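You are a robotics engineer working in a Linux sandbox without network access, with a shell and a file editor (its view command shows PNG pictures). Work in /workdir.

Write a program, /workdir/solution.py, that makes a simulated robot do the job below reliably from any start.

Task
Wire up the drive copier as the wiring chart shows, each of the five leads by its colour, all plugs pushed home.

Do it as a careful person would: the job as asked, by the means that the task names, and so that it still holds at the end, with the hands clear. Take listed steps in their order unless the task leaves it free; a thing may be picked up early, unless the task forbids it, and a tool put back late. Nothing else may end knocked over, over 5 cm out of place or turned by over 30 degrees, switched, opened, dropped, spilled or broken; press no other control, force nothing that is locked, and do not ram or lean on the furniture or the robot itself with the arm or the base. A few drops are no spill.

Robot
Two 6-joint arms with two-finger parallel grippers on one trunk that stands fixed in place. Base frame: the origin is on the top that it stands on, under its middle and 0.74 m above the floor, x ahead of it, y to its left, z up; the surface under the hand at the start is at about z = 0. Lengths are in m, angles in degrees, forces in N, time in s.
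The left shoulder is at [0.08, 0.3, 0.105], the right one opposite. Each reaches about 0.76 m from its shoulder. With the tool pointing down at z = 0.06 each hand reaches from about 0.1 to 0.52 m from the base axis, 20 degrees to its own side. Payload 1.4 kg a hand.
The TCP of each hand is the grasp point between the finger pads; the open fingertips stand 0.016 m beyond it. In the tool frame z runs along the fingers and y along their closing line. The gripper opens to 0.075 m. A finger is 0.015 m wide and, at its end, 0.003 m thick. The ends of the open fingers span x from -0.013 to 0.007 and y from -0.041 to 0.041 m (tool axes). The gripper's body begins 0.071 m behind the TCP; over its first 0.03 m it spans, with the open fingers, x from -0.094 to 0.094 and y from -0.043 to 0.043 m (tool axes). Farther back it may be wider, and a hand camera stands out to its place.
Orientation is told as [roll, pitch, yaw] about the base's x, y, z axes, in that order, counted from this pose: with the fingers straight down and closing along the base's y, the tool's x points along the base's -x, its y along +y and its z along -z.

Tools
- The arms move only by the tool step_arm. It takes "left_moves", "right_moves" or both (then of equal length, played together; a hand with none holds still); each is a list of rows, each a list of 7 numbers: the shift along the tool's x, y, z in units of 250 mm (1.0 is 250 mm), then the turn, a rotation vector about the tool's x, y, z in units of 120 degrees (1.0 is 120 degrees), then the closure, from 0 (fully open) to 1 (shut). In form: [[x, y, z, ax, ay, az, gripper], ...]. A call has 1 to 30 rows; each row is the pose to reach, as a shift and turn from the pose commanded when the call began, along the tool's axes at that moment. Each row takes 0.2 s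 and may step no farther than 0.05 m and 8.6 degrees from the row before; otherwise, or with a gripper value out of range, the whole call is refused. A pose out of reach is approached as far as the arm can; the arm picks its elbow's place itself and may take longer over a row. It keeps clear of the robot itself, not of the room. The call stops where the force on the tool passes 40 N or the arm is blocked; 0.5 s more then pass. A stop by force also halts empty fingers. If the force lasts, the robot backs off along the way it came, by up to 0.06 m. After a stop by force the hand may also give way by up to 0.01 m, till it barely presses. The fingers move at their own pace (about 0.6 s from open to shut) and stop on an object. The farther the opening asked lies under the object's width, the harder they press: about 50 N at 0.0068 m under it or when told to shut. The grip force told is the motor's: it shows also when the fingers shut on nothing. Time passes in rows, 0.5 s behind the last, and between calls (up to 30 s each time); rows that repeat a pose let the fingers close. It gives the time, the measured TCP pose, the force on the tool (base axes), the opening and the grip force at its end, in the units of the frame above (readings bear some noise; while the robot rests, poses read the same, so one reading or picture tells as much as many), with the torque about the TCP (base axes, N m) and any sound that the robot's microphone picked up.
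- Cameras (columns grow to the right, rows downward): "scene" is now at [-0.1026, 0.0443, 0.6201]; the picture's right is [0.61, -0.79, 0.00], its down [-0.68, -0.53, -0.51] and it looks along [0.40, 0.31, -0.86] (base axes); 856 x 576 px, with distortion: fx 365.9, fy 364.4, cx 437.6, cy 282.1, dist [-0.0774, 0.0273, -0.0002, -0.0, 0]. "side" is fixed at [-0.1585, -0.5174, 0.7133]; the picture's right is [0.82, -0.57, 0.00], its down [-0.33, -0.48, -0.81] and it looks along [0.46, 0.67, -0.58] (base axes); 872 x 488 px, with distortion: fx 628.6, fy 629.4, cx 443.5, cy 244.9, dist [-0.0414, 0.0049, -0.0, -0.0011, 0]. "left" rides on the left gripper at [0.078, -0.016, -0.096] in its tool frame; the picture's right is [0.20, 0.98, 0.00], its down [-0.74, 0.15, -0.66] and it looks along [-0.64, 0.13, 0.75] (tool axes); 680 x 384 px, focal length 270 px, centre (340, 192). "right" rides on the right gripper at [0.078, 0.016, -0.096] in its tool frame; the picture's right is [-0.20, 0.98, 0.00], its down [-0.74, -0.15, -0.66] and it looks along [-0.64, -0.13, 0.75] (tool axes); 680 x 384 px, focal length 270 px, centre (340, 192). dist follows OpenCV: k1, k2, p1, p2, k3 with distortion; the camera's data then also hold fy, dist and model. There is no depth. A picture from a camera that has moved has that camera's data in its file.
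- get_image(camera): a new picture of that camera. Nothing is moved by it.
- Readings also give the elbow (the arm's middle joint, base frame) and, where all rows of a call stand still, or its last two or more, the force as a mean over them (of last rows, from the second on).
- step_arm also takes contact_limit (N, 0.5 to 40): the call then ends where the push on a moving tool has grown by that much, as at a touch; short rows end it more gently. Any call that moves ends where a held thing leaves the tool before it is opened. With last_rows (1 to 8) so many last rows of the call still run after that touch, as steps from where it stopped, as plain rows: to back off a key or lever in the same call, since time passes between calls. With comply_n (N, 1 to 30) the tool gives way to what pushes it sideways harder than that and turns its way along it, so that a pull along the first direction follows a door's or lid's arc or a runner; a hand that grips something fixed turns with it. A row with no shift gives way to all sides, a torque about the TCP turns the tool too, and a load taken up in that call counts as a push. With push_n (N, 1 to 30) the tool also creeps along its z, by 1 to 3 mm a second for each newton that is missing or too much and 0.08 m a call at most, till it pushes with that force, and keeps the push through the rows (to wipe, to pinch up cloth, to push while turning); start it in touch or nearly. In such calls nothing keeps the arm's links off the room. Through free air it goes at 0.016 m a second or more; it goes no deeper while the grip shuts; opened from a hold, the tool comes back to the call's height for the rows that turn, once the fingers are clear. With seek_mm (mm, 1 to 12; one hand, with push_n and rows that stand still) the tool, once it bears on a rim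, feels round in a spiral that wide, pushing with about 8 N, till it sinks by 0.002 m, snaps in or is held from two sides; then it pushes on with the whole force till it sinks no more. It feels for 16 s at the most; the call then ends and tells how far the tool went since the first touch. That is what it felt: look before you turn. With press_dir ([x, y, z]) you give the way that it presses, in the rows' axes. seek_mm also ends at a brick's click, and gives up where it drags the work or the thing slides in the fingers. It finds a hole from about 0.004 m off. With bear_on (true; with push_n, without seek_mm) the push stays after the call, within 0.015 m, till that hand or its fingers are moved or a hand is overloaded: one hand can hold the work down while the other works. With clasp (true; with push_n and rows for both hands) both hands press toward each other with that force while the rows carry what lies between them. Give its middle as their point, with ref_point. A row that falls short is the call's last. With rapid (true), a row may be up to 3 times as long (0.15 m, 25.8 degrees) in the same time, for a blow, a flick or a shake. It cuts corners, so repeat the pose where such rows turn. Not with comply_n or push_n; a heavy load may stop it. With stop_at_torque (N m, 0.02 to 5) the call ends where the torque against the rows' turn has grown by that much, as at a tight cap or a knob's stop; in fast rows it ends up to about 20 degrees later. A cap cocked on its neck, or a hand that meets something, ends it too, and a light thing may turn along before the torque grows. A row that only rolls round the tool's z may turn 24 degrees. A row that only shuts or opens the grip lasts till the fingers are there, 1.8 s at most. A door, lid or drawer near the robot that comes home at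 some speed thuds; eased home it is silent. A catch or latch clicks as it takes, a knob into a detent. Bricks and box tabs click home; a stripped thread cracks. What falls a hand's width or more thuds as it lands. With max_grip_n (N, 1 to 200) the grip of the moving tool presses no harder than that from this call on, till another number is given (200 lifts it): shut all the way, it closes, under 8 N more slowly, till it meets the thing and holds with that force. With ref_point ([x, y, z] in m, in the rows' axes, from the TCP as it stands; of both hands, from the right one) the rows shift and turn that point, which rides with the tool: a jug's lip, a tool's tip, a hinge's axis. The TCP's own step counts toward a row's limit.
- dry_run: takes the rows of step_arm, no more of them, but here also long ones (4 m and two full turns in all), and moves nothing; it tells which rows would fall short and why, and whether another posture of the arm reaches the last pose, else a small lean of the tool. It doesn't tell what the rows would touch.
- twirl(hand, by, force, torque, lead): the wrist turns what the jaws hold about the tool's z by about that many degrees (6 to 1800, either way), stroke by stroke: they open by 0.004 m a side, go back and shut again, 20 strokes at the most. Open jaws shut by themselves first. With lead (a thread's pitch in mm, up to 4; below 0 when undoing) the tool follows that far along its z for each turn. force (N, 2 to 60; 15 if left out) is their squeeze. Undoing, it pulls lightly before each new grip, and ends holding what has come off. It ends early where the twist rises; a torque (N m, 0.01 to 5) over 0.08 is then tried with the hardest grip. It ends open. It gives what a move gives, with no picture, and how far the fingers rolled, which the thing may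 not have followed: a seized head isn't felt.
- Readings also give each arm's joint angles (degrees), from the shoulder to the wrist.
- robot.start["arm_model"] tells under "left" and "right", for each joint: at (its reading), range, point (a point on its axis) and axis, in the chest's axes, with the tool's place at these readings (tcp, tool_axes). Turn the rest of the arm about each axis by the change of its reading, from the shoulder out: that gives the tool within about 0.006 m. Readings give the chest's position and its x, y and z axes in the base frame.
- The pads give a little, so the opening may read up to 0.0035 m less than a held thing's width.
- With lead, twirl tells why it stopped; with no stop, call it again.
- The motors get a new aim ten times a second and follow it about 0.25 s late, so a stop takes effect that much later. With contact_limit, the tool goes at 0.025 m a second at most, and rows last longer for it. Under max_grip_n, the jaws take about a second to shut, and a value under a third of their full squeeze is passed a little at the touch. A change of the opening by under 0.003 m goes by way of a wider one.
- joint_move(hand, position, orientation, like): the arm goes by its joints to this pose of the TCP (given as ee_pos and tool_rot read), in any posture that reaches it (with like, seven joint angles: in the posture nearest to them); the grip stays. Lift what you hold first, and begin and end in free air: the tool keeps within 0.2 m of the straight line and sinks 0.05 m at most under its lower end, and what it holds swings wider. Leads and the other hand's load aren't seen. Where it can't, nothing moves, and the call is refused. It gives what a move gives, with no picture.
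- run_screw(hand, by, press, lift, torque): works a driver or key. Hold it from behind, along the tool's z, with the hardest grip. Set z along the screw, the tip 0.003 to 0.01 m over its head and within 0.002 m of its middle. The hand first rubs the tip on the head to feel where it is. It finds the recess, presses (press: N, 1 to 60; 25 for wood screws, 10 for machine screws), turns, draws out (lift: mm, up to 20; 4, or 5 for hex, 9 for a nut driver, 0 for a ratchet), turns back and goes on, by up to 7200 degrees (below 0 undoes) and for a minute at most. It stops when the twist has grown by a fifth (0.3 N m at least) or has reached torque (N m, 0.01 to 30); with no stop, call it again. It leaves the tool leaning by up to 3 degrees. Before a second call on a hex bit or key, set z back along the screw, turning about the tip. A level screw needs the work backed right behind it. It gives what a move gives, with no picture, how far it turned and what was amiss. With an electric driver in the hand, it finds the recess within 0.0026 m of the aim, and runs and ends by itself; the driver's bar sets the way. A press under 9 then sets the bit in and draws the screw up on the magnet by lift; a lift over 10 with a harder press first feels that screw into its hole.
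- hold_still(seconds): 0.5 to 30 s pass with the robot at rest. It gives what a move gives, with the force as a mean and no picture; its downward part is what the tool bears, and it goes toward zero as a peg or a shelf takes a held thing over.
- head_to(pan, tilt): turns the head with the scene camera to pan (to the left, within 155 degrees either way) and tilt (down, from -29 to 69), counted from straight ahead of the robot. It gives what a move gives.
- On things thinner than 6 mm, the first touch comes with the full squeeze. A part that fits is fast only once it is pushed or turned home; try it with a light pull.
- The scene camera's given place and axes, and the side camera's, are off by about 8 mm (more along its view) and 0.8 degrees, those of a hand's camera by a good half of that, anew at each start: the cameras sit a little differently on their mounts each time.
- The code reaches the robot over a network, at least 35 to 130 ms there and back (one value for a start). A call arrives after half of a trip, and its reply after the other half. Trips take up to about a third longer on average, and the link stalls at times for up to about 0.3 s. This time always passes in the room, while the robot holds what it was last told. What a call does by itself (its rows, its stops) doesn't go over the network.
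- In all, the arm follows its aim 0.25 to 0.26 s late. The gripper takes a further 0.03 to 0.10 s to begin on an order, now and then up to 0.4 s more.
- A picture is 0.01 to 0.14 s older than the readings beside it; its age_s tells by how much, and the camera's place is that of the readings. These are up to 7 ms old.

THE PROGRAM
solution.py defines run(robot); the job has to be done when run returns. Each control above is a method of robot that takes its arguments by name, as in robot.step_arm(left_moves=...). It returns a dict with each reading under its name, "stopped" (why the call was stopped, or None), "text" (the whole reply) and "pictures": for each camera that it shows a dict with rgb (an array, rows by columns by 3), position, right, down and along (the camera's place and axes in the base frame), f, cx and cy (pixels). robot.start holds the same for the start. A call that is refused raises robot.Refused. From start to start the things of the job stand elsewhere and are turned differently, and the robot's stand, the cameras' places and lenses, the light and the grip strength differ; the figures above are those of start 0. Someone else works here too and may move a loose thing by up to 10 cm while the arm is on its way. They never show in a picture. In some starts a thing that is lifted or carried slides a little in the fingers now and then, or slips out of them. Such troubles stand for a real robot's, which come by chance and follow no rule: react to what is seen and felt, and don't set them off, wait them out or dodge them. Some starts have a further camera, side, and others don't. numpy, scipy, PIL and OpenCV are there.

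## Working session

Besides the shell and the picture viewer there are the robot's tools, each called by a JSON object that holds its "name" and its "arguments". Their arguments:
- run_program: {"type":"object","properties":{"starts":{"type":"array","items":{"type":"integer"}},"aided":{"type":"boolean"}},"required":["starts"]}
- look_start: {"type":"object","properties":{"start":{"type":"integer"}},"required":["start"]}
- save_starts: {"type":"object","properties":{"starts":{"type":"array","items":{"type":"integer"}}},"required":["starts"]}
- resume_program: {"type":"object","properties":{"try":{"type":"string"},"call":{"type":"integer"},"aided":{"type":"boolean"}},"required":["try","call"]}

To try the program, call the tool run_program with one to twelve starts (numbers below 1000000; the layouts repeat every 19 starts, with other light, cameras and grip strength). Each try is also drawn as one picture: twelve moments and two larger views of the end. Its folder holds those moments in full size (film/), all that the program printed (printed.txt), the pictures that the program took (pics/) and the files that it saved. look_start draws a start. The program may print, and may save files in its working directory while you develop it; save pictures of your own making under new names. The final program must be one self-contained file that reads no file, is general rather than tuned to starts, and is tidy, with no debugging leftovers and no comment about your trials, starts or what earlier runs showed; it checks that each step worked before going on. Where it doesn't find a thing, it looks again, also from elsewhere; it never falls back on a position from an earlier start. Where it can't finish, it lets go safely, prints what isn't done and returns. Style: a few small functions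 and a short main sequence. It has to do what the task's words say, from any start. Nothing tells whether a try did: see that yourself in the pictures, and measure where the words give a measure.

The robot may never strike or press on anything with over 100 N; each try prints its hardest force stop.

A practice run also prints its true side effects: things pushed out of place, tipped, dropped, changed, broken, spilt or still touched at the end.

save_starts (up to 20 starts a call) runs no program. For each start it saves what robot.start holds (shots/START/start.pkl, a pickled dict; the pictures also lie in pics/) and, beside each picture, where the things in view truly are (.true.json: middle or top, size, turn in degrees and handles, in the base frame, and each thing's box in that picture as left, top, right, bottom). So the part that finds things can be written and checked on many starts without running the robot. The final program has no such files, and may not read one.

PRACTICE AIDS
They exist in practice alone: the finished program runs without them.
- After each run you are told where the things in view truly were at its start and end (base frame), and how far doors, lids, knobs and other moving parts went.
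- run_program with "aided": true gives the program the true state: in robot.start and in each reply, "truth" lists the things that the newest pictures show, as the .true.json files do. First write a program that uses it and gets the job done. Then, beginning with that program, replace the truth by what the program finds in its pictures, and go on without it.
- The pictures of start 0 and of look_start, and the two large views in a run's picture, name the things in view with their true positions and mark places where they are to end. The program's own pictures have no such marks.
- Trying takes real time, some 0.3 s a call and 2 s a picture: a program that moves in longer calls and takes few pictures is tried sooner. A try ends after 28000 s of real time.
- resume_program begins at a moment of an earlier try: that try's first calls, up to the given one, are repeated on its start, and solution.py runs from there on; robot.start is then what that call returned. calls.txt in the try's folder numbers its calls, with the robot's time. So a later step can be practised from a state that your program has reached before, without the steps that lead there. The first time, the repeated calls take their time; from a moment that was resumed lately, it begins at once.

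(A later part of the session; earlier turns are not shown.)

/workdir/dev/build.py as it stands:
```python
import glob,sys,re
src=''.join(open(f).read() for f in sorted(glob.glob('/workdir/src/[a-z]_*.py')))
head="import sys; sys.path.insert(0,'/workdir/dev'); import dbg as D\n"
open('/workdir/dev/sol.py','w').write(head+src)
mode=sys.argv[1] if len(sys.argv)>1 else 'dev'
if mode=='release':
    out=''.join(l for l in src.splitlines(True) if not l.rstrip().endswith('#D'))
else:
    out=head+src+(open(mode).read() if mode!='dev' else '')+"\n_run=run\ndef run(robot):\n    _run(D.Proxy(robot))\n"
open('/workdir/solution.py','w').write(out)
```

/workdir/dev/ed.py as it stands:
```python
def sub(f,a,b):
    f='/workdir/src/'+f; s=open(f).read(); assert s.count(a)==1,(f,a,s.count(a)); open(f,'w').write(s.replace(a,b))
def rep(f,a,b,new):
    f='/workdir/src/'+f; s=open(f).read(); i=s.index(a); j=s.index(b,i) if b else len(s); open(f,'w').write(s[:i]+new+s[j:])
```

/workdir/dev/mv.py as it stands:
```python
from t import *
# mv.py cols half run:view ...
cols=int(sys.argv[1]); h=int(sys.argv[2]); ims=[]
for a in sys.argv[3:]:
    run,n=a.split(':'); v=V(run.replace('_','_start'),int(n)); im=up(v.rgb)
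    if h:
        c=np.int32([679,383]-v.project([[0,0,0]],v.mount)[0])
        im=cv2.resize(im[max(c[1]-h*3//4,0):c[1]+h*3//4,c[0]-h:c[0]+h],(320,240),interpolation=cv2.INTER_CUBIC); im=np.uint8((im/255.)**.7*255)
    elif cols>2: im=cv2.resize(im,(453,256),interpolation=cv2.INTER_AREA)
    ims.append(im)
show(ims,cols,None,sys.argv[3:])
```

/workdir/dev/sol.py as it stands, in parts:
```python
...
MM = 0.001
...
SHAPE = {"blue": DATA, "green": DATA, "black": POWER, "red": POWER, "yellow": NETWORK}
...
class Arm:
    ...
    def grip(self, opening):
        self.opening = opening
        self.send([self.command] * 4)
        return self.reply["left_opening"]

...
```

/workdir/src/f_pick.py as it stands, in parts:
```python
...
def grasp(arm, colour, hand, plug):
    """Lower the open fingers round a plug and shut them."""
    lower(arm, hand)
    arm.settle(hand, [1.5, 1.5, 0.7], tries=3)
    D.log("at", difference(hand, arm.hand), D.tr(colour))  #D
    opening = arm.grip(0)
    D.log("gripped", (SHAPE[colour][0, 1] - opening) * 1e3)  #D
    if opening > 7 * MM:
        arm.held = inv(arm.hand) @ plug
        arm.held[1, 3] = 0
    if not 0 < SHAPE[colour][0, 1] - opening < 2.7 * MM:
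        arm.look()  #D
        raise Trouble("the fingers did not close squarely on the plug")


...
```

```bash
cd /workdir/dev && python3 mv.py 4 50 034_247007:45 034_247007:46 032_80:46 032_80:47 && cd .. && for r in runs/02[6-9]* runs/03[2-4]*; do awk -v r=${r##*/} '/=====/{cur=$5} /\] hold/{l=$0; sub(/.*hold \[/,"",l); gsub(/\]/," ",l); split(l,a," "); if(a[5]>4||a[5]<-4||a[1]>2.5||a[1]<-2.5) print r, cur, $3, l}' $r/log.txt; done | tr -s ' ' | cut -c1-140
```

```text
026_start20 5 v47] -3.68 -0.18 1.91 -0. 0.93 -0. (227,530,5|142,90,h10) (347,397,28|90,91,h11)
026_start25 5 v50] -2.94 0. 2.15 -0. 0.84 -0. (120,577,5|-10,90,h10) (346,396,27|-90,91,h11)
026_start25 0 v58] -4.11 0.24 3.82 -0. -1.05 -0. (344,617,31|-88,92,h12) (385,397,26|-90,90,h10)
026_start29 4 v31] 2.83 -0.24 0.58 -0. 0.78 -0. (385,489,26|-90,91,h13) (353,435,24|-90,90,h12)
026_start29 2 v43] 3.38 -0.2 0.12 0. 0.54 0. (385,581,26|-90,91,h13) (353,525,27|-90,90,h12)
026_start29 5 v49] -3.48 -0.27 1.31 -0. 1.59 -0. (182,592,5|-28,90,h10) (347,398,25|-90,90,h11)
026_start29 8 v83] -2.71 -0.26 1.47 -0. 1.11 -0. (385,359,26|-90,91,h11) (347,251,25|-90,91,h11)
026_start31 0 v45] -2.75 0.06 2.25 0. 0.49 -0. (346,617,26|-88,91,h12) (184,294,5|170,90,h10)
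026_start31 9 v64] 4.35 -0.13 0.63 -0. -0.16 -0. (346,353,7|-67,90,h13) (351,171,25|-90,91,h14)
026_start31 8 v85] -2.56 0.11 2.8 -0. 1.69 -0. (385,359,26|-90,91,h11) (348,252,27|-90,90,h11)
026_start38 2 v41] -4.08 0.1 5.21 0. 2.84 -0. (385,581,25|-90,92,h13) (342,524,31|-90,88,h13)
026_start38 0 v53] -2.74 -0.01 2.39 0. 0.03 0. (347,618,29|-87,91,h12) (385,397,26|-90,91,h11)
026_start39 0 v58] -0.13 -0.25 1.69 -0. 9. 0. (349,617,29|93,82,h17) (385,397,26|90,90,h10)
026_start43 1 v37] -2.97 0.03 2.36 -0. -1.48 0. (343,579,28|-90,91,h13) (219,253,6|-176,90,h12)
026_start43 0 v55] -6.16 0.31 4.57 0. -0.77 -0. (341,618,32|-89,92,h11) (385,397,26|-90,91,h11)
026_start43 9 v67] 3.42 -0.04 -0.04 -0. 0.95 -0. (318,333,7|-4,90,h13) (352,170,27|-91,91,h14)
026_start46 4 v27] 2.75 0.02 -0.53 -0. 0.18 -0. (385,489,26|-90,91,h13) (349,436,24|-90,90,h12)
026_start46 5 v41] -2.97 -0.18 1.33 0. 6.69 -0. (385,618,26|-88,90,h10) (345,398,26|-89,85,h14)
026_start46 1 v49] -2.58 0.07 1.81 -0. 0.01 0. (344,581,27|-90,92,h14) (213,256,6|147,90,h12)
027_start37 5 v45] -2.66 -0.04 2.28 0. 0.76 0. (186,621,5|-19,90,h10) (347,397,28|-91,91,h11)
027_start37 7 v66] -0.44 0.04 0.24 -0. 4.3 -0. (348,322,25|-89,87,h15) (388,171,26|-90,90,h14)
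027_start37 8 v79] -3.42 0.32 3.04 -0. -0.9 -0. (385,359,26|-90,91,h11) (346,252,30|-90,92,h12)
027_start40 5 v51] -2.81 -0.11 1.46 0. 0.45 -0. (163,602,5|-18,90,h10) (347,396,28|-90,90,h10)
027_start41 3 v20] 2.89 -0.09 -0.44 0. -0.41 -0. (352,489,26|-90,91,h13) (284,182,6|-162,90,h12)
027_start41 9 v62] 3.05 -0.09 0.02 0. -1.07 0. (332,368,7|-54,88,h14) (351,171,24|-90,91,h14)
027_start42 3 v21] 4.8 0.06 1.45 -0. -1.38 0. (354,491,27|-90,93,h15) (294,225,6|-174,90,h12)
027_start42 7 v70] -1.34 -0.01 0.99 0. 6.88 0. (347,321,26|-90,85,h17) (388,171,26|-90,92,h15)
027_start45 3 v22] 3.18 -0.09 0.61 -0. 1.19 -0. (351,489,26|-90,90,h12) (324,203,6|-151,90,h12)
027_start45 0 v55] -2.72 0.16 1.84 -0. 0.1 -0. (345,616,27|-88,90,h11) (385,397,26|-90,90,h10)
027_start47 1 v34] -3.96 0.06 4.01 0. -1.21 -0. (342,580,31|-90,92,h13) (225,254,6|-169,90,h12)
027_start47 2 v40] -2.74 0.01 1.59 0. -0.56 -0. (385,581,25|-90,92,h13) (346,524,27|-90,92,h13)
027_start47 9 v67] 2.6 0.04 -0.92 0. 1.56 0. (339,362,7|-49,86,h17) (351,170,24|-91,91,h14)
027_start47 7 v75] -0.38 -0.05 0.65 0. 5.88 -0. (348,321,27|-90,86,h16) (388,171,26|-90,91,h14)
027_start47 6 v81] -2.76 0.02 1.01 0. -0.79 0. (347,359,27|-90,93,h13) (212,28,5|176,90,h10)
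027_start47 5 v118] -2.14 -0.25 2.94 -0. 8.2 0. (385,618,26|-88,90,h10) (350,397,28|-91,82,h17)
027_start49 5 v46] -2.74 -0.14 2.43 -0. 0.91 -0. (170,561,5|-48,90,h10) (349,396,28|-90,91,h11)
027_start49 9 v61] 2.74 0.12 0.4 -0. -0.3 0. (350,358,7|-61,89,h14) (351,171,26|-90,91,h14)
027_start51 2 v28] 2.72 0.09 0.31 0. 1.19 -0. (385,581,26|-90,91,h13) (350,525,25|-90,90,h12)
027_start51 0 v48] -2.94 -0.03 2.62 0. 0.35 -0. (345,616,27|-88,91,h11) (179,296,5|168,90,h10)
027_start51 8 v84] -3.68 0.18 3.17 0. 0.31 0. (385,359,25|-90,92,h11) (346,252,27|-90,92,h13)
027_start54 7 v66] 0.36 0.04 0.65 0. 4.13 0. (351,321,25|-90,87,h16) (388,171,26|-90,90,h14)
027_start55 9 v62] 3.27 -0.14 -0.84 0. -0.1 0. (339,358,7|-68,90,h13) (351,172,25|-90,91,h13)
028_start47 1 v48] -4.79 0.22 4. 0. -1.54 0. (344,580,30|-90,92,h14) (230,248,6|-173,90,h12)
028_start47 9 v64] 2.93 -0.04 -0.24 -0. 0.62 -0. (340,360,7|-49,86,h17) (352,170,25|-90,90,h13)
028_start47 7 v70] 1.36 0.1 2.14 -0. 4.3 -0. (350,322,27|-89,87,h16) (388,171,26|-90,91,h14)
028_start47 6 v76] -2.76 -0.11 1.02 0. -0.18 0. (348,360,25|-90,93,h12) (210,29,5|175,90,h10)
028_start57 0 v40] -2.62 0.09 2.17 0. 0.52 -0. (346,615,28|-88,90,h12) (385,397,26|-90,90,h10)
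028_start57 2 v55] -3.65 -0.03 2.24 -0. 2.47 0. (385,581,26|-89,91,h13) (344,526,27|-90,89,h13)
028_start57 7 v72] -1.03 0.09 0.61 -0. 5.53 0. (348,322,25|-89,86,h16) (388,171,26|-90,91,h14)
028_start58 9 v73] 4.7 0.11 0.29 0. -2.41 -0. (329,367,7|-50,88,h14) (351,171,25|-91,91,h14)
028_start58 8 v92] -3.26 0.06 2.36 0. -0.25 0. (385,359,26|-90,91,h11) (345,252,28|-90,91,h12)
028_start65 5 v59] -0.65 -0.12 0.41 0. -5.59 0. (385,618,26|-88,91,h11) (350,398,25|-91,99,h17)
028_start65 8 v87] -2.56 0.06 2.79 -0. -0.5 -0. (385,359,26|-90,91,h11) (347,252,28|-90,91,h11)
028_start77 9 v75] 2.67 -0.03 0.93 0. -0.16 -0. (330,367,7|-53,88,h14) (352,170,24|-90,91,h13)
028_start77 8 v93] -3.08 0.33 2.83 0. -0.99 0. (385,359,26|-90,91,h11) (345,253,28|-90,91,h11)
029_start58 9 v62] 3.17 -0.02 0.24 0. -1.41 0. (327,367,7|-56,88,h14) (351,170,24|-90,91,h14)
029_start58 8 v81] -3.55 0.02 2.55 -0. -0.47 0. (385,359,26|-90,91,h11) (345,252,28|-90,92,h12)
029_start61 5 v47] -4.13 -0.08 2.44 -0. 1.37 -0. (137,623,5|-24,90,h10) (345,398,26|-90,91,h11)
029_start61 0 v53] -2.98 0.22 2.56 -0. -0.97 -0. (343,616,27|-87,91,h12) (385,397,26|-90,90,h10)
029_start65 1 v33] -2.55 0.03 2.77 -0. 1.2 0. (346,582,30|-90,91,h13) (207,257,6|178,90,h12)
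029_start65 5 v55] -2.75 0.05 2.41 0. 0.82 0. (384,618,26|-85,91,h11) (348,397,28|-90,91,h10)
029_start65 7 v73] -2.11 -0.02 0.79 -0. 4.87 -0. (347,323,25|-90,87,h15) (388,171,26|-90,90,h14)
032_start1905 3 v22] 3.83 -0.08 1.01 -0. 0.91 0. (353,491,24|-89,91,h13) (296,228,6|-136,90,h12)
032_start1905 1 v34] -3.74 0.12 2.71 -0. 0.89 0. (343,580,28|-90,91,h13) (219,251,6|-177,90,h12)
032_start1905 0 v57] -5.04 0.32 4.44 0. -0.75 -0. (340,617,31|-88,91,h12) (385,397,26|-90,91,h11)
032_start62 3 v22] 4.95 -0. 0.62 0. -0.43 -0. (355,490,26|-89,92,h14) (296,223,6|-139,90,h12)
032_start62 1 v34] -4.7 0.15 2.57 0. -1.27 0. (341,581,29|-90,91,h13) (218,253,6|-176,90,h12)
032_start62 5 v46] -2.85 -0.16 1.94 -0. 1.96 -0. (87,586,5|0,90,h10) (346,396,27|-90,90,h11)
032_start62 0 v54] -6.25 0.19 4.38 0. -0.41 0. (340,617,30|-88,92,h12) (385,397,26|-90,90,h10)
032_start62 8 v102] -0.02 -0.34 0.35 -0. -11.48 0. (385,359,26|-90,91,h11) (350,250,25|-90,104,h21)
032_start80 3 v21] 2.97 0.25 1.67 0. -0.21 0. (351,490,26|-90,92,h13) (294,224,6|-177,90,h12)
032_start80 5 v47] -2.05 0.11 2.73 -0. -9.92 -0. (147,611,5|-7,90,h10) (346,397,27|-90,90,h11)
032_start80 5 v53] -0.99 -0.15 0.84 -0. 4.11 -0. (147,597,5|-20,90,h10) (348,397,26|-89,87,h13)
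032_start81 3 v22] 3.68 -0.18 0.33 -0. 0.73 -0. (354,488,24|-89,92,h14) (296,226,6|-136,90,h12)
032_start81 1 v34] -3.8 0.33 2.33 0. -0.83 -0. (342,581,27|-90,91,h13) (220,254,6|-175,90,h12)
032_start81 0 v55] -4.62 0.11 4.03 -0. -0.99 0. (341,616,30|-87,91,h12) (385,397,26|-90,90,h10)
032_start81 6 v77] -2.77 -0.11 3.3 0. 0.82 0. (349,360,29|-89,91,h11) (210,30,5|174,90,h10)
032_start82 2 v38] -2.69 0.01 1.17 -0. 0.44 0. (385,581,25|-90,92,h14) (344,524,28|-90,91,h13)
032_start82 0 v50] -5.85 0.28 3.61 0. 0.37 0. (342,616,28|-88,91,h12) (385,397,26|-90,91,h11)
032_start84 2 v48] -2.89 -0.08 1.81 -0. 0.24 0. (385,581,26|-90,91,h13) (344,523,29|-90,91,h14)
032_start84 7 v79] 0.07 0.06 0.55 -0. 4.55 -0. (348,323,26|-89,87,h16) (388,171,26|-90,91,h14)
032_start85 1 v45] -4.22 0.31 4.1 -0. -0.81 0. (343,581,30|-90,91,h13) (228,253,6|-170,90,h12)
032_start85 2 v57] -3.86 0.14 1.69 0. -0.25 0. (385,581,25|-90,92,h13) (344,524,26|-90,90,h12)
032_start85 7 v72] -0.78 -0.14 1.28 0. 4.95 -0. (348,321,25|-90,87,h16) (388,171,26|-90,91,h14)
032_start85 8 v84] -3.5 0.18 2.39 0. 1.2 -0. (385,359,26|-90,92,h11) (347,251,26|-90,91,h11)
032_start88 0 v46] -2.69 -0.02 1.64 0. 0.32 0. (347,617,27|-88,91,h11) (184,296,5|170,90,h10)
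032_start89 0 v48] -3.63 0.05 3.08 0. -0.12 0. (344,617,29|-88,91,h11) (178,297,5|170,90,h10)
032_start89 8 v82] -2.78 0.15 2.48 -0. 0.1 -0. (385,359,26|-90,91,h11) (345,250,28|-91,91,h11)
032_start93 3 v21] 3.73 0.03 0.34 -0. 1.47 -0. (353,488,23|-90,90,h12) (316,163,6|-160,90,h12)
032_start93 5 v33] -3.42 0.22 2.29 0. -0.04 0. (214,511,5|-59,89,h11) (347,397,27|-90,91,h11)
032_start96 9 v63] 2.6 0.01 -0.11 0. 0.54 -0. (331,368,7|-53,88,h14) (350,171,24|-90,91,h14)
033_start100 3 v22] 8.29 -0.12 1.41 0. -1.67 0. (358,489,26|-91,94,h15) (295,224,6|-138,90,h12)
033_start100 0 v52] -5.56 0.25 4.31 -0. -0.31 0. (341,615,29|-88,91,h12) (385,397,26|-90,90,h10)
033_start76 5 v35] -3.08 0.09 1.9 0. 0.1 -0. (176,546,5|1,90,h10) (345,395,26|-91,91,h12)
033_start76 2 v53] -3.5 -0. 1.28 0. 1.2 -0. (385,581,25|-89,92,h13) (346,526,27|-90,91,h13)
033_start76 9 v62] 2.62 0.14 -0.33 0. -0.14 -0. (322,368,7|-48,86,h16) (351,171,24|-90,91,h13)
033_start78 3 v21] 3.53 -0.19 -0.45 0. 0.95 0. (352,487,26|-89,90,h12) (341,187,6|-156,89,h13)
033_start83 1 v34] -2.61 0.04 2.01 0. 1.15 0. (347,580,27|-89,90,h12) (216,253,6|-179,90,h12)
033_start83 7 v70] 0.05 -0.09 0.18 0. 4.55 -0. (350,321,26|-89,87,h16) (388,171,26|-90,91,h14)
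033_start84 7 v73] -0.33 -0.04 0.71 -0. 4.81 -0. (348,323,25|-90,87,h16) (388,171,26|-90,91,h14)
033_start85 5 v33] -3.72 -0.2 3.75 0. -1.98 -0. (181,582,5|-35,89,h11) (346,397,29|-90,93,h13)
033_start85 0 v39] -3.66 0.13 4.09 -0. 0.71 -0. (344,617,29|-88,90,h12) (385,397,26|-90,91,h11)
033_start85 1 v45] -5.35 0.25 4.2 0. -1.99 0. (343,581,30|-89,92,h14) (229,248,6|-173,90,h12)
033_start85 2 v51] -3.4 0.11 1.94 -0. 0.11 -0. (385,581,26|-90,91,h13) (345,525,26|-90,91,h13)
033_start85 9 v60] 2.59 0.02 0.63 0. -1.13 0. (337,358,7|-51,86,h17) (351,172,23|-89,92,h14)
033_start85 7 v66] 0.24 0.12 0.78 -0. 5.65 -0. (348,322,26|-89,87,h15) (388,171,26|-90,91,h14)
033_start85 8 v78] -3.12 0.05 2.14 -0. 0.81 0. (385,359,26|-90,91,h11) (347,252,27|-90,91,h11)
033_start87 9 v61] 3.72 -0.09 -0.24 0. -0.29 0. (350,351,7|-65,89,h14) (352,170,26|-90,90,h13)
033_start90 5 v47] -2.86 -0.09 3.34 0. 0.87 -0. (174,550,5|-45,90,h10) (348,397,27|-90,90,h11)
033_start90 0 v53] -2.71 -0.27 2.2 0. 1.39 0. (348,617,27|-88,90,h11) (385,397,26|-90,90,h10)
033_start91 3 v21] 2.56 0.17 1.93 -0. 0.85 0. (352,488,30|-90,91,h13) (298,196,6|-162,90,h12)
033_start92 7 v69] 1.18 0.01 0.39 0. 4.71 -0. (350,320,24|-90,87,h16) (388,171,26|-90,90,h14)
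033_start94 4 v27] 5.52 -0.01 1.25 -0. -0.09 0. (385,489,26|-90,92,h13) (356,435,26|-89,91,h13)
033_start94 5 v45] -3.27 0.04 2.12 -0. -0.75 0. (187,617,5|-20,90,h10) (345,398,28|-90,92,h11)
033_start94 9 v60] 2.6 0.04 0.67 0. -1.81 0. (325,364,7|-51,86,h17) (350,170,24|-90,91,h14)
033_start94 7 v66] 0.58 0.19 -0.21 -0. 4.29 0. (348,322,25|-90,86,h16) (388,171,26|-90,90,h14)
033_start94 8 v79] -2.81 0.3 3.7 0. -0.26 -0. (385,359,26|-90,92,h11) (347,252,29|-90,91,h11)
034_start114006 0 v53] -4.8 0.08 3.84 0. 0.04 -0. (344,617,29|-88,91,h12) (385,397,26|-90,91,h11)
034_start133008 1 v33] -4.14 0.24 2.8 0. 0.69 0. (345,581,29|-90,91,h13) (206,255,6|178,90,h12)
034_start133008 2 v40] -2.53 0.17 1.62 0. 0.69 -0. (385,581,26|-89,91,h13) (344,525,25|-90,91,h13)
034_start133008 7 v73] -0.96 -0.01 0.61 0. 4.5 -0. (345,322,25|-90,87,h16) (388,171,26|-90,90,h14)
034_start152009 5 v33] -4.78 0.24 3.55 0. 0.42 -0. (181,580,5|-36,89,h11) (344,398,29|-90,91,h11)
034_start152009 0 v39] -2.75 0.11 3.47 -0. 2.37 -0. (345,617,28|-88,89,h11) (385,397,25|-90,92,h11)
034_start152009 1 v46] -5.01 0.33 3.85 -0. -0.09 0. (341,581,31|-89,91,h13) (229,248,6|-173,90,h12)
034_start152009 7 v67] -1.03 -0.02 0.64 -0. 5.82 0. (348,321,26|-90,86,h17) (388,171,26|-90,91,h14)
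034_start171012 8 v79] -2.7 0.24 2.46 0. -0.74 -0. (385,359,26|-90,91,h11) (347,252,28|-91,92,h12)
034_start190013 0 v46] -4.29 -0.17 3.22 0. 0.72 -0. (344,616,27|-88,91,h12) (178,294,5|168,90,h10)
034_start190013 5 v57] -3.2 -0.27 2.95 -0. 1.54 0. (385,618,26|-88,91,h11) (348,398,26|-91,90,h10)
034_start190013 6 v81] -3.21 -0.14 2.7 0. 1.12 0. (347,359,26|-89,91,h11) (201,32,5|172,90,h10)
034_start190013 8 v87] -3.39 0.09 2.65 0. 0.28 -0. (385,359,26|-90,90,h10) (347,252,27|-91,91,h11)
034_start209017 0 v39] -2.54 -0.39 1.83 0. 0.09 0. (349,618,28|-88,90,h12) (385,397,26|-90,90,h10)
034_start228000 2 v53] -2.69 0.09 2.29 0. 2.25 0. (385,581,26|-89,91,h13) (345,526,29|-90,89,h12)
034_start228000 7 v68] -0.12 -0.03 0.88 -0. 5.71 -0. (348,321,25|-89,86,h16) (388,171,26|-90,91,h14)
034_start247007 5 v46] -0.1 -0.25 1.55 0. -6.04 0. (99,560,5|-8,90,h10) (350,397,25|-90,90,h11)
034_start247007 0 v60] -2.48 -0.13 0.99 0. -7.48 0. (347,616,25|-88,99,h18) (385,397,27|-90,87,h12)
034_start247007 7 v75] 0.33 -0.07 0.59 -0. 5.67 0. (349,321,26|-90,86,h17) (388,171,26|-90,91,h14)
034_start38001 5 v33] -3.79 -0.03 2.47 0. 0.13 0. (158,497,5|-38,90,h10) (346,397,27|-91,91,h11)
034_start38001 2 v75] 3.76 0.08 3.26 -0. 1.07 0. (385,581,26|-90,91,h13) (352,525,28|-90,90,h13)
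034_start38001 8 v102] -3.81 0.27 3.13 0. -1.13 -0. (385,359,26|-90,90,h10) (345,251,27|-90,92,h12)
034_start76004 3 v21] 4.53 -0.07 1.96 0. 1.01 -0. (354,490,27|-90,91,h12) (293,218,6|180,90,h12)
034_start76004 7 v66] 2.23 -0.11 1.65 -0. 5.84 0. (351,322,26|-89,86,h17) (388,171,26|-90,91,h14)
034_start95005 3 v22] 3.96 -0.11 0.49 -0. 0.28 -0. (354,490,24|-89,92,h14) (296,227,6|-135,90,h12)
034_start95005 0 v54] -5.49 0.12 4.25 -0. -0.01 0. (339,616,30|-87,91,h12) (385,397,25|-90,93,h12)
```

View /workdir/view/a.png

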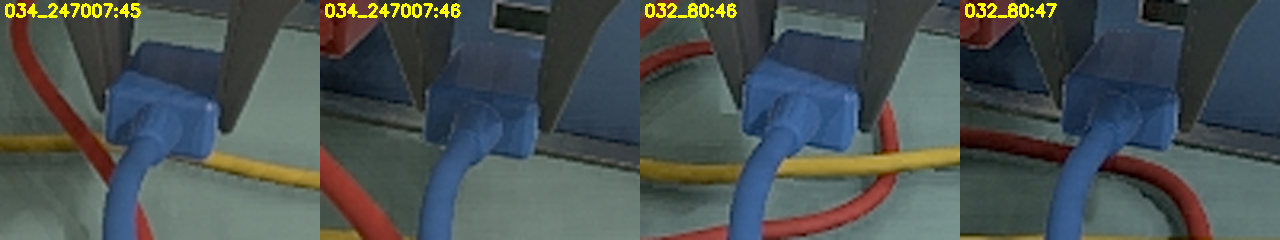

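```bash
cd /workdir/dev && python3 - <<'E'
from ed import *
sub('f_pick.py','''    opening = arm.grip(0)
    D.log("gripped", (SHAPE[colour][0, 1] - opening) * 1e3)  #D
''','''    width, opening = SHAPE[colour][0, 1], arm.grip(0)
    if opening > width - 0.7 * MM:  # the plug is cocked: let it settle, and shut again
        D.log("NOTE cocked", (width - opening) * 1e3, D.tr(colour))  #D
        arm.grip(opening + 4 * MM)
        opening = arm.grip(0)
    D.log("gripped", (width - opening) * 1e3)  #D
''')
sub('f_pick.py','if not 0 < SHAPE[colour][0, 1] - opening < 2.7 * MM:','if not 0 < width - opening < 2.7 * MM:')
E
cd .. && python3 dev/build.py dev && cat src/c_calib.py
```

```text
# ---------------------------------------------------------------- calibration

def edge_points(view, edges, camera, count):
    """Pixels along 3D edges, and the edges' normals in the picture."""
    share = np.linspace(0.15, 0.85, count)[:, None]
    pixels = view.project(edges[:, :1] * (1 - share) + edges[:, 1:] * share, camera)
    along = pixels[:, -1] - pixels[:, 0]
    normals = along[:, ::-1] * [1, -1] / np.maximum(norm(along, axis=1, keepdims=True), 1e-9)
    return pixels.reshape(-1, 2), normals.repeat(count, 0)


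def values_at(image, pixels):
    return ndimage.map_coordinates(image, [pixels[..., 1], pixels[..., 0]], order=1, mode="nearest")


def steepest_rise(image, pixels, normals, reach):
    """Where the image rises most along each normal, and by how much."""
    steps = np.arange(-reach - 1, reach + 1.1, 0.25)
    profile = values_at(image, pixels[:, None] + normals[:, None] * steps[:, None])
    rise = ndimage.gaussian_filter1d(profile[:, 8:] - profile[:, :-8], 1.5, mode="nearest")
    return pixels + normals * steps[4 + rise.argmax(1), None], rise.max(1)


def fit_mount(views):
    """How the camera sits on the hand, from the outline of the dark fingers."""
    view = views[0]
    image = ndimage.gaussian_filter(np.mean([each.rgb.max(2) for each in views], 0), 0.6)
    finger = FINGER_EDGES + [0, view.opening / 2, 0]
    edges = apply(inv(TOOL_TO_HAND), np.r_[finger, finger[:, ::-1] * [1, -1, 1]])

    def outline(change):
        return edge_points(view, edges, view.mount @ motion(change), 10)

    def contrast(change):
        pixels, normals = outline(change)
        return np.minimum(values_at(image, pixels + 3 * normals) - values_at(image, pixels - 3 * normals), 20).sum()

    shifts = product(np.arange(-13.5, 14, 1.5), range(-12, 13, 2), range(-21, 22, 3), [0], [0], [0])
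    change = np.array(max(shifts, key=contrast), float)
    for reach in (4, 2, 1.5):
        pixels, normals = outline(change)
        found, _ = steepest_rise(image, pixels, normals, reach)
        change = least_squares(lambda x: np.r_[tame(((outline(x)[0] - found) * normals).sum(1) / 0.4),
                                               x[:3] / 5, x[3:] / 0.25], change).x
    D.log("mount", change)  #D
    return view.mount @ motion(change)


# ---------------------------------------------------------------- the sockets

# The row's frame lies on the table under the first socket, with x into the boxes.
HOLES = np.c_[0 * SOCKET_SPACING, -SOCKET_SPACING, 0 * SOCKET_SPACING + SOCKET_HEIGHT]
CELL = 0.5 * MM
FRONTS = np.dstack(np.broadcast_arrays(0, np.arange(0.05, -0.5, -CELL), np.arange(0.065, -0.01, -CELL)[:, None]))
HOLE_CELLS = np.int32(((FRONTS[0, 0] - HOLES)[:, :0:-1] / CELL).round())


def flatten(view, row):
    """The boxes' fronts as seen head-on, and where they are in sight."""
    colours, seen = view.sample(apply(row, FRONTS))
    return np.float32(colours.mean(2) + colours.max(2)) / 2, seen


def summit(scores):
    """The row and column of the highest score, to a fraction of a cell."""
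    row, column = np.unravel_index(scores[1:-1, 1:-1].argmax(), np.subtract(scores.shape, 2)) + np.ones(2, int)
    lines = scores[row - 1:row + 2, column], scores[row, column - 1:column + 2]
    return np.add([row, column], [np.clip((c - a) / max(4 * b - 2 * a - 2 * c, 1e-6), -1, 1) for a, b, c in lines])


def around(cell, rows, columns):
    return np.s_[cell[0] - rows:cell[0] + rows + 1, cell[1] - columns:cell[1] + columns + 1]


def front_points(cells):
    return FRONTS[0, 0] - np.c_[np.zeros(len(cells)), np.reshape(cells, (-1, 2))[:, ::-1]] * CELL


def hole_scores(image, seen, colour):
    """How much each place looks like the dark hole for this colour's plug."""
    z, y = np.mgrid[-14:15, -19:20] * CELL
    _, width, height = SHAPE[colour][1] + MM
    hole = np.hypot(y, z) <= width / 2 if SHAPE[colour] is POWER else (abs(y) <= width / 2) & (abs(z) <= height / 2)
    scores = cv2.matchTemplate(image, ndimage.gaussian_filter(1 - np.float32(hole), 1), cv2.TM_CCOEFF_NORMED)
    return np.pad(scores, ((14, 14), (19, 19))).clip(0) * ndimage.minimum_filter(seen, hole.shape)


def sight_holes(view, row):
    """The holes' pixels near where the row is expected, and how well each one matches."""
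    image, seen = flatten(view, row)
    scores = [hole_scores(image, seen, colour) for colour in CHART]
    pattern = sum(ndimage.maximum_filter(each[around(cell, 50, 50)], 9) ** 3 for each, cell in zip(scores, HOLE_CELLS))
    cells = HOLE_CELLS + np.int32(summit(ndimage.gaussian_filter(pattern, 2))) - 50
    windows = [each[around(cell, 10, 10)] for each, cell in zip(scores, cells)]
    cells = cells + np.array([summit(window) for window in windows]) - 10
    return view.project(apply(row, front_points(cells))), np.array([window.max() for window in windows])


def dark_spots(view):
    """How much each pixel looks like the middle of a small dark spot."""
    shade = np.log(view.rgb.max(2) + 10.0)
    yy, xy, xx = (ndimage.gaussian_filter(shade, 2, order) for order in ((2, 0), (1, 1), (0, 2)))
    return np.sqrt((xx * yy - xy ** 2).clip(0)) * (xx > 0) * view.unhidden()


def find_row(view):
    """Look for dark spots that are spaced like the sockets. Gives the row's frame as this view has it, or None."""
    spots = dark_spots(view)
    nearby = ndimage.gaussian_filter(np.sqrt(ndimage.maximum_filter(spots, 5)), 1)
    peaks = np.argwhere(spots == ndimage.maximum_filter(spots, 7))
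    eye = view.camera[:3, 3]
    places = view.on_level(peaks[np.argsort(-spots[tuple(peaks.T)])[:120], ::-1], SOCKET_HEIGHT) - eye
    places = places[norm(places, axis=1) < 0.7]
    guesses = []
    for (left, right), slant in product(((1, 8), (2, 7), (3, 9), (0, 5), (2, 8)), np.arange(0.85, 1.16, 0.03)):
        span = (places[None] * slant - places[:, None]) / (SOCKET_SPACING[right] - SOCKET_SPACING[left])
        scale = norm(span, axis=2)
        pairs = np.nonzero((abs(scale - 1.05) < 0.3) & (span[..., 1] < -0.5))
        holes = places[pairs[0], None] + span[pairs][:, None] * (SOCKET_SPACING - SOCKET_SPACING[left])[:, None]
        guesses.append(eye + holes / scale[pairs][:, None, None])
    guesses = np.vstack(guesses)
    for holes in guesses[np.argsort(-values_at(nearby, view.project(guesses)).sum(1))[:20]]:
        x, y, z = (holes[0] - holes[-1]) / SOCKET_SPACING[-1]
        row = pose(holes[0], np.degrees(np.arctan2(-x, y)), roll=np.degrees(np.arcsin(z))) @ pose(-HOLES[0])
        if np.sum(sight_holes(view, row)[1] > 0.7) >= 8:
            return row
    return None


JOINT_DOUBT = np.array([0.01, 0.7, 0.7, 3, 1.5, 2])  # how far off the joints may read, in degrees
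JOINT_SLACK = np.array([0.07, 0.07, 0.07, 0.15, 0.15, 0.15])  # and how much that changes between poses
HAND_DOUBT = np.array([0.8, 0.6, 0.8, 0.25, 0.25, 0.25])


def calibrate(arm, row, sightings):
    """Fit the arm's corrections to the holes as seen in several views. Gives the row's frame."""
    def correct(x):
        arm.offsets, arm.to_hand = x[:6] * JOINT_DOUBT, TOOL_TO_HAND @ motion(x[6:12] * HAND_DOUBT)
        arm.base = pose([0, 0, x[12] * 5 * MM])
        for (view, _, _), slack in zip(sightings, x[16:].reshape(-1, 6)):
            view.hand = arm.hand_at(view.joints + slack * JOINT_SLACK)
        return pose([*row[:2, 3] + x[13:15] / 10, 0], heading(row) + x[15] * 20)

    def residuals(x):
        holes = apply(correct(x), HOLES)
        misses = np.vstack([(view.project(holes) - pixels)[scores > 0.75] for view, pixels, scores in sightings])
        return np.r_[x, 4 * misses.ravel() / (1 + 4 * misses.ravel() ** 2) ** 0.25]

    fit = least_squares(residuals, np.zeros(16 + 6 * len(sightings)), ftol=1e-4)
    D.log("calib", len(sightings), arm.offsets, fit.x[6:12] * HAND_DOUBT, arm.base[2, 3] * 1e3, row[:2, 3] * 1e3, heading(row), "slack", fit.x[16:].std(), "px", fit.fun[len(fit.x):].std() / 4)  #D
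    if np.sum(abs(fit.fun[len(fit.x):]) < 2) < 6 * len(sightings):
        raise Trouble("the views of the sockets do not agree")
    return correct(fit.x)


class Sockets:
    """The row of sockets: where it is, and what the boxes' fronts look like."""

    def __init__(self, arm):
        self.row, sightings = self.search(arm), []
        stations = [(-0.1, -0.27, 0.13, 10, 0), (-0.04, -0.44, 0.09, 20, 0), (-0.04, -0.36, 0.08, -10, 0),
                    (-0.07, -0.33, 0.05, 0, 30), (-0.04, -0.2, 0.08, 10, 0), (-0.04, -0.04, 0.08, -15, 0),
                    (-0.07, -0.08, 0.05, 0, 30), (-0.09, -0.14, 0.05, 45, 0), (-0.09, -0.3, 0.05, -40, 0)]
        for station in [None] + stations:
            if station:
                arm.move(self.row @ pose(station[:3], *station[3:]))
            view = arm.look()
            sightings.append((view, *sight_holes(view, self.row)))
            if len(sightings) in (1, 2, 3, 5, len(stations) + 1):
                self.row = calibrate(arm, self.row, sightings)
        images, weights = np.swapaxes([flatten(view, self.row) for view, _, _ in sightings], 0, 1)
        weights = ndimage.gaussian_filter(ndimage.minimum_filter(weights, (1, 13, 13)), (0, 2, 2))
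        weights /= [norm(apply(self.row, FRONTS) - view.camera[:3, 3], axis=2) ** 4 for view, _, _ in sightings]
        self.fronts = np.float32(np.average(images, 0, weights + 1e-9))
        lettering = np.zeros(self.fronts.shape, np.uint8)
        lettering[20:100, 60:-60] = 1
        corners = cv2.goodFeaturesToTrack(np.log(self.fronts + 10), 70, 0.03, 14, mask=lettering, blockSize=13)
        self.landmarks = np.int32(corners[:, 0, ::-1])
        colours, seen = sightings[0][0].sample(apply(self.row, TABLE))
        self.mat = np.median(tints(colours[seen]), 0)

    @staticmethod
    def search(arm):
        for position, yaw in product([(0.28, 0.4, 0.12), (0.24, 0.34, 0.13), (0.24, 0.46, 0.13)], (0, -20, 20)):
            arm.move(pose(position, yaw))
            row = find_row(arm.look())
            if row is not None:
                return row
        raise Trouble("the sockets are not in sight")

    def mouth(self, index):
        return self.row @ pose(HOLES[index])

    def locate(self, view):
        """Correct a view's pose by the holes and labels that it shows. Gives the view."""
        image, seen = flatten(view, self.row)
        cells, shifts = [], []
        for cell in self.landmarks:
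            if seen[around(cell, 9, 12)].all():
                scores = cv2.matchTemplate(image[around(cell, 19, 22)], self.fronts[around(cell, 9, 12)], cv2.TM_CCOEFF_NORMED)
                if scores.max() > 0.8:
                    cells.append(cell)
                    shifts.append(summit(scores) - 10)
        if len(cells) >= 4:
            points = apply(self.row, front_points(cells))
            pixels = view.project(apply(self.row, front_points(np.add(cells, shifts))))
            fit = least_squares(lambda x: np.r_[x[:3] / 0.8, x[3:] / 0.25, 2 * tame(
                (view.project(points, view.hand @ motion(x) @ view.mount) - pixels).ravel() / 0.5)], np.zeros(6))
            view.hand = view.hand @ motion(fit.x)
            D.log("locate", len(cells), fit.x, np.median(abs(fit.fun[6:])) / 4)  #D
        return view


def sight_fingers(arm):
    """Find how the camera sits on the hand, then nearly close the fingers."""
    arm.opening = FULL_OPENING
    arm.move(pose([0.24, 0.43, 0.12], 30, 30))
    arm.restart(pose([0.22, 0.45, 0.12], 40, 30))
    views = [arm.look()]
    for position, yaw in (((0.22, 0.4, 0.1), 10), ((0.22, 0.33, 0.1), -20)):
        arm.move(pose(position, yaw, 30))
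        views.append(arm.look())
    arm.mount, arm.opening = fit_mount(views), AJAR


def get_bearings(arm):
    """Calibrate the camera and the arm, and find the sockets."""
    for _ in range(3):
        with suppress(Trouble):
            sight_fingers(arm)
            return Sockets(arm)
        D.log("TROUBLE", "no bearings")  #D
    raise Trouble("the sockets cannot be found")
```

{"name": "run_program", "arguments": {"starts": [62,38001,115,134,119,103], "aided": true}}

```text
start 62: the program ran to its end; ended at 492 s after 422 calls; force stops 0; side effects: none; picture: runs/035_start62/film.png
truly, at the start (base frame, m): yellow network lead middle [0.339, 0.355, 0.004]; yellow network plug middle [0.327, 0.551, 0.007], turned -6.0 degrees; yellow network plug middle [0.362, 0.159, 0.007], turned -177.0 degrees; red power lead middle [0.327, 0.431, 0.003]; red power plug middle [0.363, 0.613, 0.006], turned 15.0 degrees; red power plug middle [0.301, 0.247, 0.006], turned -172.0 degrees; green data lead middle [0.246, 0.325, 0.003]; green data plug middle [0.253, 0.521, 0.005], turned -2.0 degrees; green data plug middle [0.24, 0.127, 0.005], turned 178.0 degrees; black power lead middle [0.211, 0.445, 0.003]; black power plug middle [0.203, 0.642, 0.006], turned 2.0 degrees; black power plug middle [0.219, 0.248, 0.006], turned -178.0 degrees; blue data lead middle [0.143, 0.357, 0.003]; blue data plug middle [0.1, 0.55, 0.005], turned 12.0 degrees; blue data plug middle [0.184, 0.165, 0.005], turned -168.0 degrees; knurled board screw middle [0.336, -0.272, 0.02], turned -90.0 degrees
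truly, at the end (base frame, m): yellow network lead middle [0.286, 0.247, 0.012]; yellow network plug middle [0.388, 0.321, 0.026], turned -90.0 degrees; yellow network plug middle [0.388, 0.171, 0.026], turned -90.0 degrees; red power lead middle [0.324, 0.412, 0.013]; red power plug middle [0.385, 0.488, 0.026], turned -87.0 degrees; red power plug middle [0.385, 0.435, 0.026], turned -90.0 degrees; green data lead middle [0.281, 0.304, 0.013]; green data plug middle [0.385, 0.359, 0.026], turned -90.0 degrees; green data plug middle [0.385, 0.252, 0.026], turned -90.0 degrees; black power lead middle [0.281, 0.56, 0.012]; black power plug middle [0.385, 0.581, 0.026], turned -90.0 degrees; black power plug middle [0.385, 0.525, 0.025], turned -90.0 degrees; blue data lead middle [0.294, 0.508, 0.022]; blue data plug middle [0.385, 0.618, 0.026], turned -88.0 degrees; blue data plug middle [0.385, 0.397, 0.026], turned -90.0 degrees; knurled board screw middle [0.336, -0.272, 0.02], turned -90.0 degrees

start 38001: the program ran to its end; ended at 486 s after 494 calls; force stops 0; side effects: none; picture: runs/035_start38001/film.png
truly, at the start (base frame, m): yellow network lead middle [0.334, 0.394, 0.003]; yellow network plug middle [0.333, 0.592, 0.007], turned 0.0 degrees; yellow network plug middle [0.336, 0.196, 0.007], turned -179.0 degrees; red power lead middle [0.293, 0.448, 0.003]; red power plug middle [0.294, 0.646, 0.006], turned -1.0 degrees; red power plug middle [0.29, 0.251, 0.006], turned 179.0 degrees; green data lead middle [0.261, 0.326, 0.003]; green data plug middle [0.253, 0.523, 0.005], turned 3.0 degrees; green data plug middle [0.27, 0.129, 0.005], turned -177.0 degrees; black power lead middle [0.194, 0.44, 0.003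]; black power plug middle [0.237, 0.632, 0.006], turned -12.0 degrees; black power plug middle [0.148, 0.248, 0.006], turned 171.0 degrees; blue data lead middle [0.179, 0.276, 0.004]; blue data plug middle [0.161, 0.469, 0.005], turned -8.0 degrees; blue data plug middle [0.211, 0.082, 0.005], turned -175.0 degrees; knurled board screw middle [0.336, -0.272, 0.02], turned -90.0 degrees
truly, at the end (base frame, m): yellow network lead middle [0.286, 0.247, 0.012]; yellow network plug middle [0.388, 0.321, 0.026], turned -90.0 degrees; yellow network plug middle [0.388, 0.171, 0.026], turned -90.0 degrees; red power lead middle [0.282, 0.447, 0.012]; red power plug middle [0.385, 0.489, 0.026], turned -90.0 degrees; red power plug middle [0.385, 0.435, 0.026], turned -90.0 degrees; green data lead middle [0.281, 0.304, 0.013]; green data plug middle [0.385, 0.359, 0.026], turned -90.0 degrees; green data plug middle [0.385, 0.252, 0.026], turned -90.0 degrees; black power lead middle [0.28, 0.553, 0.013]; black power plug middle [0.385, 0.581, 0.025], turned -90.0 degrees; black power plug middle [0.385, 0.525, 0.026], turned -90.0 degrees; blue data lead middle [0.295, 0.507, 0.014]; blue data plug middle [0.385, 0.619, 0.026], turned -89.0 degrees; blue data plug middle [0.385, 0.397, 0.026], turned -90.0 degrees; knurled board screw middle [0.336, -0.272, 0.02], turned -90.0 degrees

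start 115: the program ran to its end; ended at 463 s after 473 calls; force stops 0; side effects: none; picture: runs/035_start115/film.png
truly, at the start (base frame, m): yellow network lead middle [0.334, 0.394, 0.003]; yellow network plug middle [0.333, 0.592, 0.007], turned 0.0 degrees; yellow network plug middle [0.336, 0.196, 0.007], turned -179.0 degrees; red power lead middle [0.293, 0.448, 0.003]; red power plug middle [0.294, 0.646, 0.006], turned -1.0 degrees; red power plug middle [0.29, 0.251, 0.006], turned 179.0 degrees; green data lead middle [0.261, 0.326, 0.003]; green data plug middle [0.253, 0.523, 0.005], turned 3.0 degrees; green data plug middle [0.27, 0.129, 0.005], turned -177.0 degrees; black power lead middle [0.194, 0.44, 0.003]; black power plug middle [0.237, 0.632, 0.006], turned -12.0 degrees; black power plug middle [0.148, 0.248, 0.006], turned 171.0 degrees; blue data lead middle [0.179, 0.276, 0.004]; blue data plug middle [0.161, 0.469, 0.005], turned -8.0 degrees; blue data plug middle [0.211, 0.082, 0.005], turned -175.0 degrees; knurled board screw middle [0.336, -0.272, 0.02], turned -90.0 degrees
truly, at the end (base frame, m): yellow network lead middle [0.286, 0.249, 0.012]; yellow network plug middle [0.388, 0.321, 0.026], turned -90.0 degrees; yellow network plug middle [0.388, 0.171, 0.026], turned -90.0 degrees; red power lead middle [0.282, 0.447, 0.012]; red power plug middle [0.385, 0.489, 0.026], turned -90.0 degrees; red power plug middle [0.385, 0.435, 0.026], turned -90.0 degrees; green data lead middle [0.281, 0.304, 0.013]; green data plug middle [0.385, 0.359, 0.026], turned -90.0 degrees; green data plug middle [0.385, 0.252, 0.026], turned -90.0 degrees; black power lead middle [0.28, 0.554, 0.013]; black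 power plug middle [0.385, 0.581, 0.026], turned -90.0 degrees; black power plug middle [0.385, 0.525, 0.026], turned -90.0 degrees; blue data lead middle [0.295, 0.508, 0.014]; blue data plug middle [0.385, 0.619, 0.026], turned -90.0 degrees; blue data plug middle [0.385, 0.397, 0.026], turned -90.0 degrees; knurled board screw middle [0.336, -0.272, 0.02], turned -90.0 degrees

start 134: the program ran to its end; ended at 467 s after 467 calls; force stops 0; side effects: none; picture: runs/035_start134/film.png
truly, at the start (base frame, m): yellow network lead middle [0.334, 0.394, 0.003]; yellow network plug middle [0.333, 0.592, 0.007], turned 0.0 degrees; yellow network plug middle [0.336, 0.196, 0.007], turned -179.0 degrees; red power lead middle [0.293, 0.448, 0.003]; red power plug middle [0.294, 0.646, 0.006], turned -1.0 degrees; red power plug middle [0.29, 0.251, 0.006], turned 179.0 degrees; green data lead middle [0.261, 0.326, 0.003]; green data plug middle [0.253, 0.523, 0.005], turned 3.0 degrees; green data plug middle [0.27, 0.129, 0.005], turned -177.0 degrees; black power lead middle [0.194, 0.44, 0.003]; black power plug middle [0.237, 0.632, 0.006], turned -12.0 degrees; black power plug middle [0.148, 0.248, 0.006], turned 171.0 degrees; blue data lead middle [0.179, 0.276, 0.004]; blue data plug middle [0.161, 0.469, 0.005], turned -8.0 degrees; blue data plug middle [0.211, 0.082, 0.005], turned -175.0 degrees; knurled board screw middle [0.336, -0.272, 0.02], turned -90.0 degrees
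truly, at the end (base frame, m): yellow network lead middle [0.286, 0.249, 0.012]; yellow network plug middle [0.388, 0.321, 0.026], turned -90.0 degrees; yellow network plug middle [0.388, 0.171, 0.026], turned -90.0 degrees; red power lead middle [0.282, 0.447, 0.012]; red power plug middle [0.385, 0.489, 0.026], turned -90.0 degrees; red power plug middle [0.385, 0.435, 0.026], turned -90.0 degrees; green data lead middle [0.281, 0.303, 0.013]; green data plug middle [0.385, 0.359, 0.026], turned -90.0 degrees; green data plug middle [0.385, 0.252, 0.026], turned -90.0 degrees; black power lead middle [0.28, 0.554, 0.013]; black power plug middle [0.385, 0.581, 0.026], turned -90.0 degrees; black power plug middle [0.385, 0.525, 0.026], turned -90.0 degrees; blue data lead middle [0.295, 0.508, 0.014]; blue data plug middle [0.385, 0.619, 0.026], turned -90.0 degrees; blue data plug middle [0.385, 0.397, 0.026], turned -90.0 degrees; knurled board screw middle [0.336, -0.272, 0.02], turned -90.0 degrees

start 119: the program ran to its end; ended at 481 s after 399 calls; force stops 0; side effects: none; picture: runs/035_start119/film.png
truly, at the start (base frame, m): yellow network lead middle [0.339, 0.355, 0.004]; yellow network plug middle [0.327, 0.551, 0.007], turned -6.0 degrees; yellow network plug middle [0.362, 0.159, 0.007], turned -177.0 degrees; red power lead middle [0.327, 0.431, 0.003]; red power plug middle [0.363, 0.613, 0.006], turned 15.0 degrees; red power plug middle [0.301, 0.247, 0.006], turned -172.0 degrees; green data lead middle [0.246, 0.325, 0.003]; green data plug middle [0.253, 0.521, 0.005], turned -2.0 degrees; green data plug middle [0.24, 0.127, 0.005], turned 178.0 degrees; black power lead middle [0.211, 0.445, 0.003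]; black power plug middle [0.203, 0.642, 0.006], turned 2.0 degrees; black power plug middle [0.219, 0.248, 0.006], turned -178.0 degrees; blue data lead middle [0.143, 0.357, 0.003]; blue data plug middle [0.1, 0.55, 0.005], turned 12.0 degrees; blue data plug middle [0.184, 0.165, 0.005], turned -168.0 degrees; knurled board screw middle [0.336, -0.272, 0.02], turned -90.0 degrees
truly, at the end (base frame, m): yellow network lead middle [0.286, 0.247, 0.012]; yellow network plug middle [0.388, 0.321, 0.026], turned -90.0 degrees; yellow network plug middle [0.388, 0.171, 0.026], turned -90.0 degrees; red power lead middle [0.324, 0.412, 0.012]; red power plug middle [0.385, 0.488, 0.026], turned -86.0 degrees; red power plug middle [0.385, 0.435, 0.026], turned -90.0 degrees; green data lead middle [0.281, 0.304, 0.013]; green data plug middle [0.385, 0.359, 0.026], turned -90.0 degrees; green data plug middle [0.385, 0.252, 0.026], turned -90.0 degrees; black power lead middle [0.281, 0.561, 0.011]; black power plug middle [0.385, 0.581, 0.025], turned -90.0 degrees; black power plug middle [0.385, 0.525, 0.025], turned -90.0 degrees; blue data lead middle [0.293, 0.507, 0.022]; blue data plug middle [0.384, 0.618, 0.025], turned -88.0 degrees; blue data plug middle [0.385, 0.397, 0.026], turned -90.0 degrees; knurled board screw middle [0.336, -0.272, 0.02], turned -90.0 degrees

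start 103: the program ran to its end; ended at 493 s after 406 calls; force stops 0; side effects: none; picture: runs/035_start103/film.png
truly, at the start (base frame, m): yellow network lead middle [0.328, 0.301, 0.003]; yellow network plug middle [0.313, 0.498, 0.007], turned 4.0 degrees; yellow network plug middle [0.343, 0.103, 0.007], turned -176.0 degrees; red power lead middle [0.346, 0.43, 0.003]; red power plug middle [0.333, 0.627, 0.006], turned 3.0 degrees; red power plug middle [0.357, 0.233, 0.006], turned -177.0 degrees; green data lead middle [0.24, 0.268, 0.003]; green data plug middle [0.24, 0.465, 0.005], turned -1.0 degrees; green data plug middle [0.243, 0.071, 0.005], turned -179.0 degrees; black power lead middle [0.189, 0.45, 0.004]; black power plug middle [0.169, 0.646, 0.006], turned 5.0 degrees; black power plug middle [0.204, 0.254, 0.006], turned -179.0 degrees; blue data lead middle [0.216, 0.449, 0.003]; blue data plug middle [0.271, 0.638, 0.005], turned -18.0 degrees; blue data plug middle [0.158, 0.261, 0.005], turned 164.0 degrees; knurled board screw middle [0.336, -0.272, 0.02], turned -90.0 degrees
truly, at the end (base frame, m): yellow network lead middle [0.286, 0.248, 0.013]; yellow network plug middle [0.388, 0.321, 0.026], turned -90.0 degrees; yellow network plug middle [0.388, 0.171, 0.026], turned -90.0 degrees; red power lead middle [0.286, 0.438, 0.012]; red power plug middle [0.385, 0.489, 0.026], turned -90.0 degrees; red power plug middle [0.385, 0.435, 0.026], turned -90.0 degrees; green data lead middle [0.281, 0.304, 0.013]; green data plug middle [0.385, 0.359, 0.026], turned -90.0 degrees; green data plug middle [0.385, 0.252, 0.026], turned -90.0 degrees; black power lead middle [0.28, 0.548, 0.011]; black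 power plug middle [0.385, 0.581, 0.025], turned -90.0 degrees; black power plug middle [0.385, 0.525, 0.025], turned -90.0 degrees; blue data lead middle [0.294, 0.505, 0.016]; blue data plug middle [0.385, 0.618, 0.026], turned -88.0 degrees; blue data plug middle [0.385, 0.397, 0.026], turned -90.0 degrees; knurled board screw middle [0.336, -0.272, 0.02], turned -90.0 degrees
```

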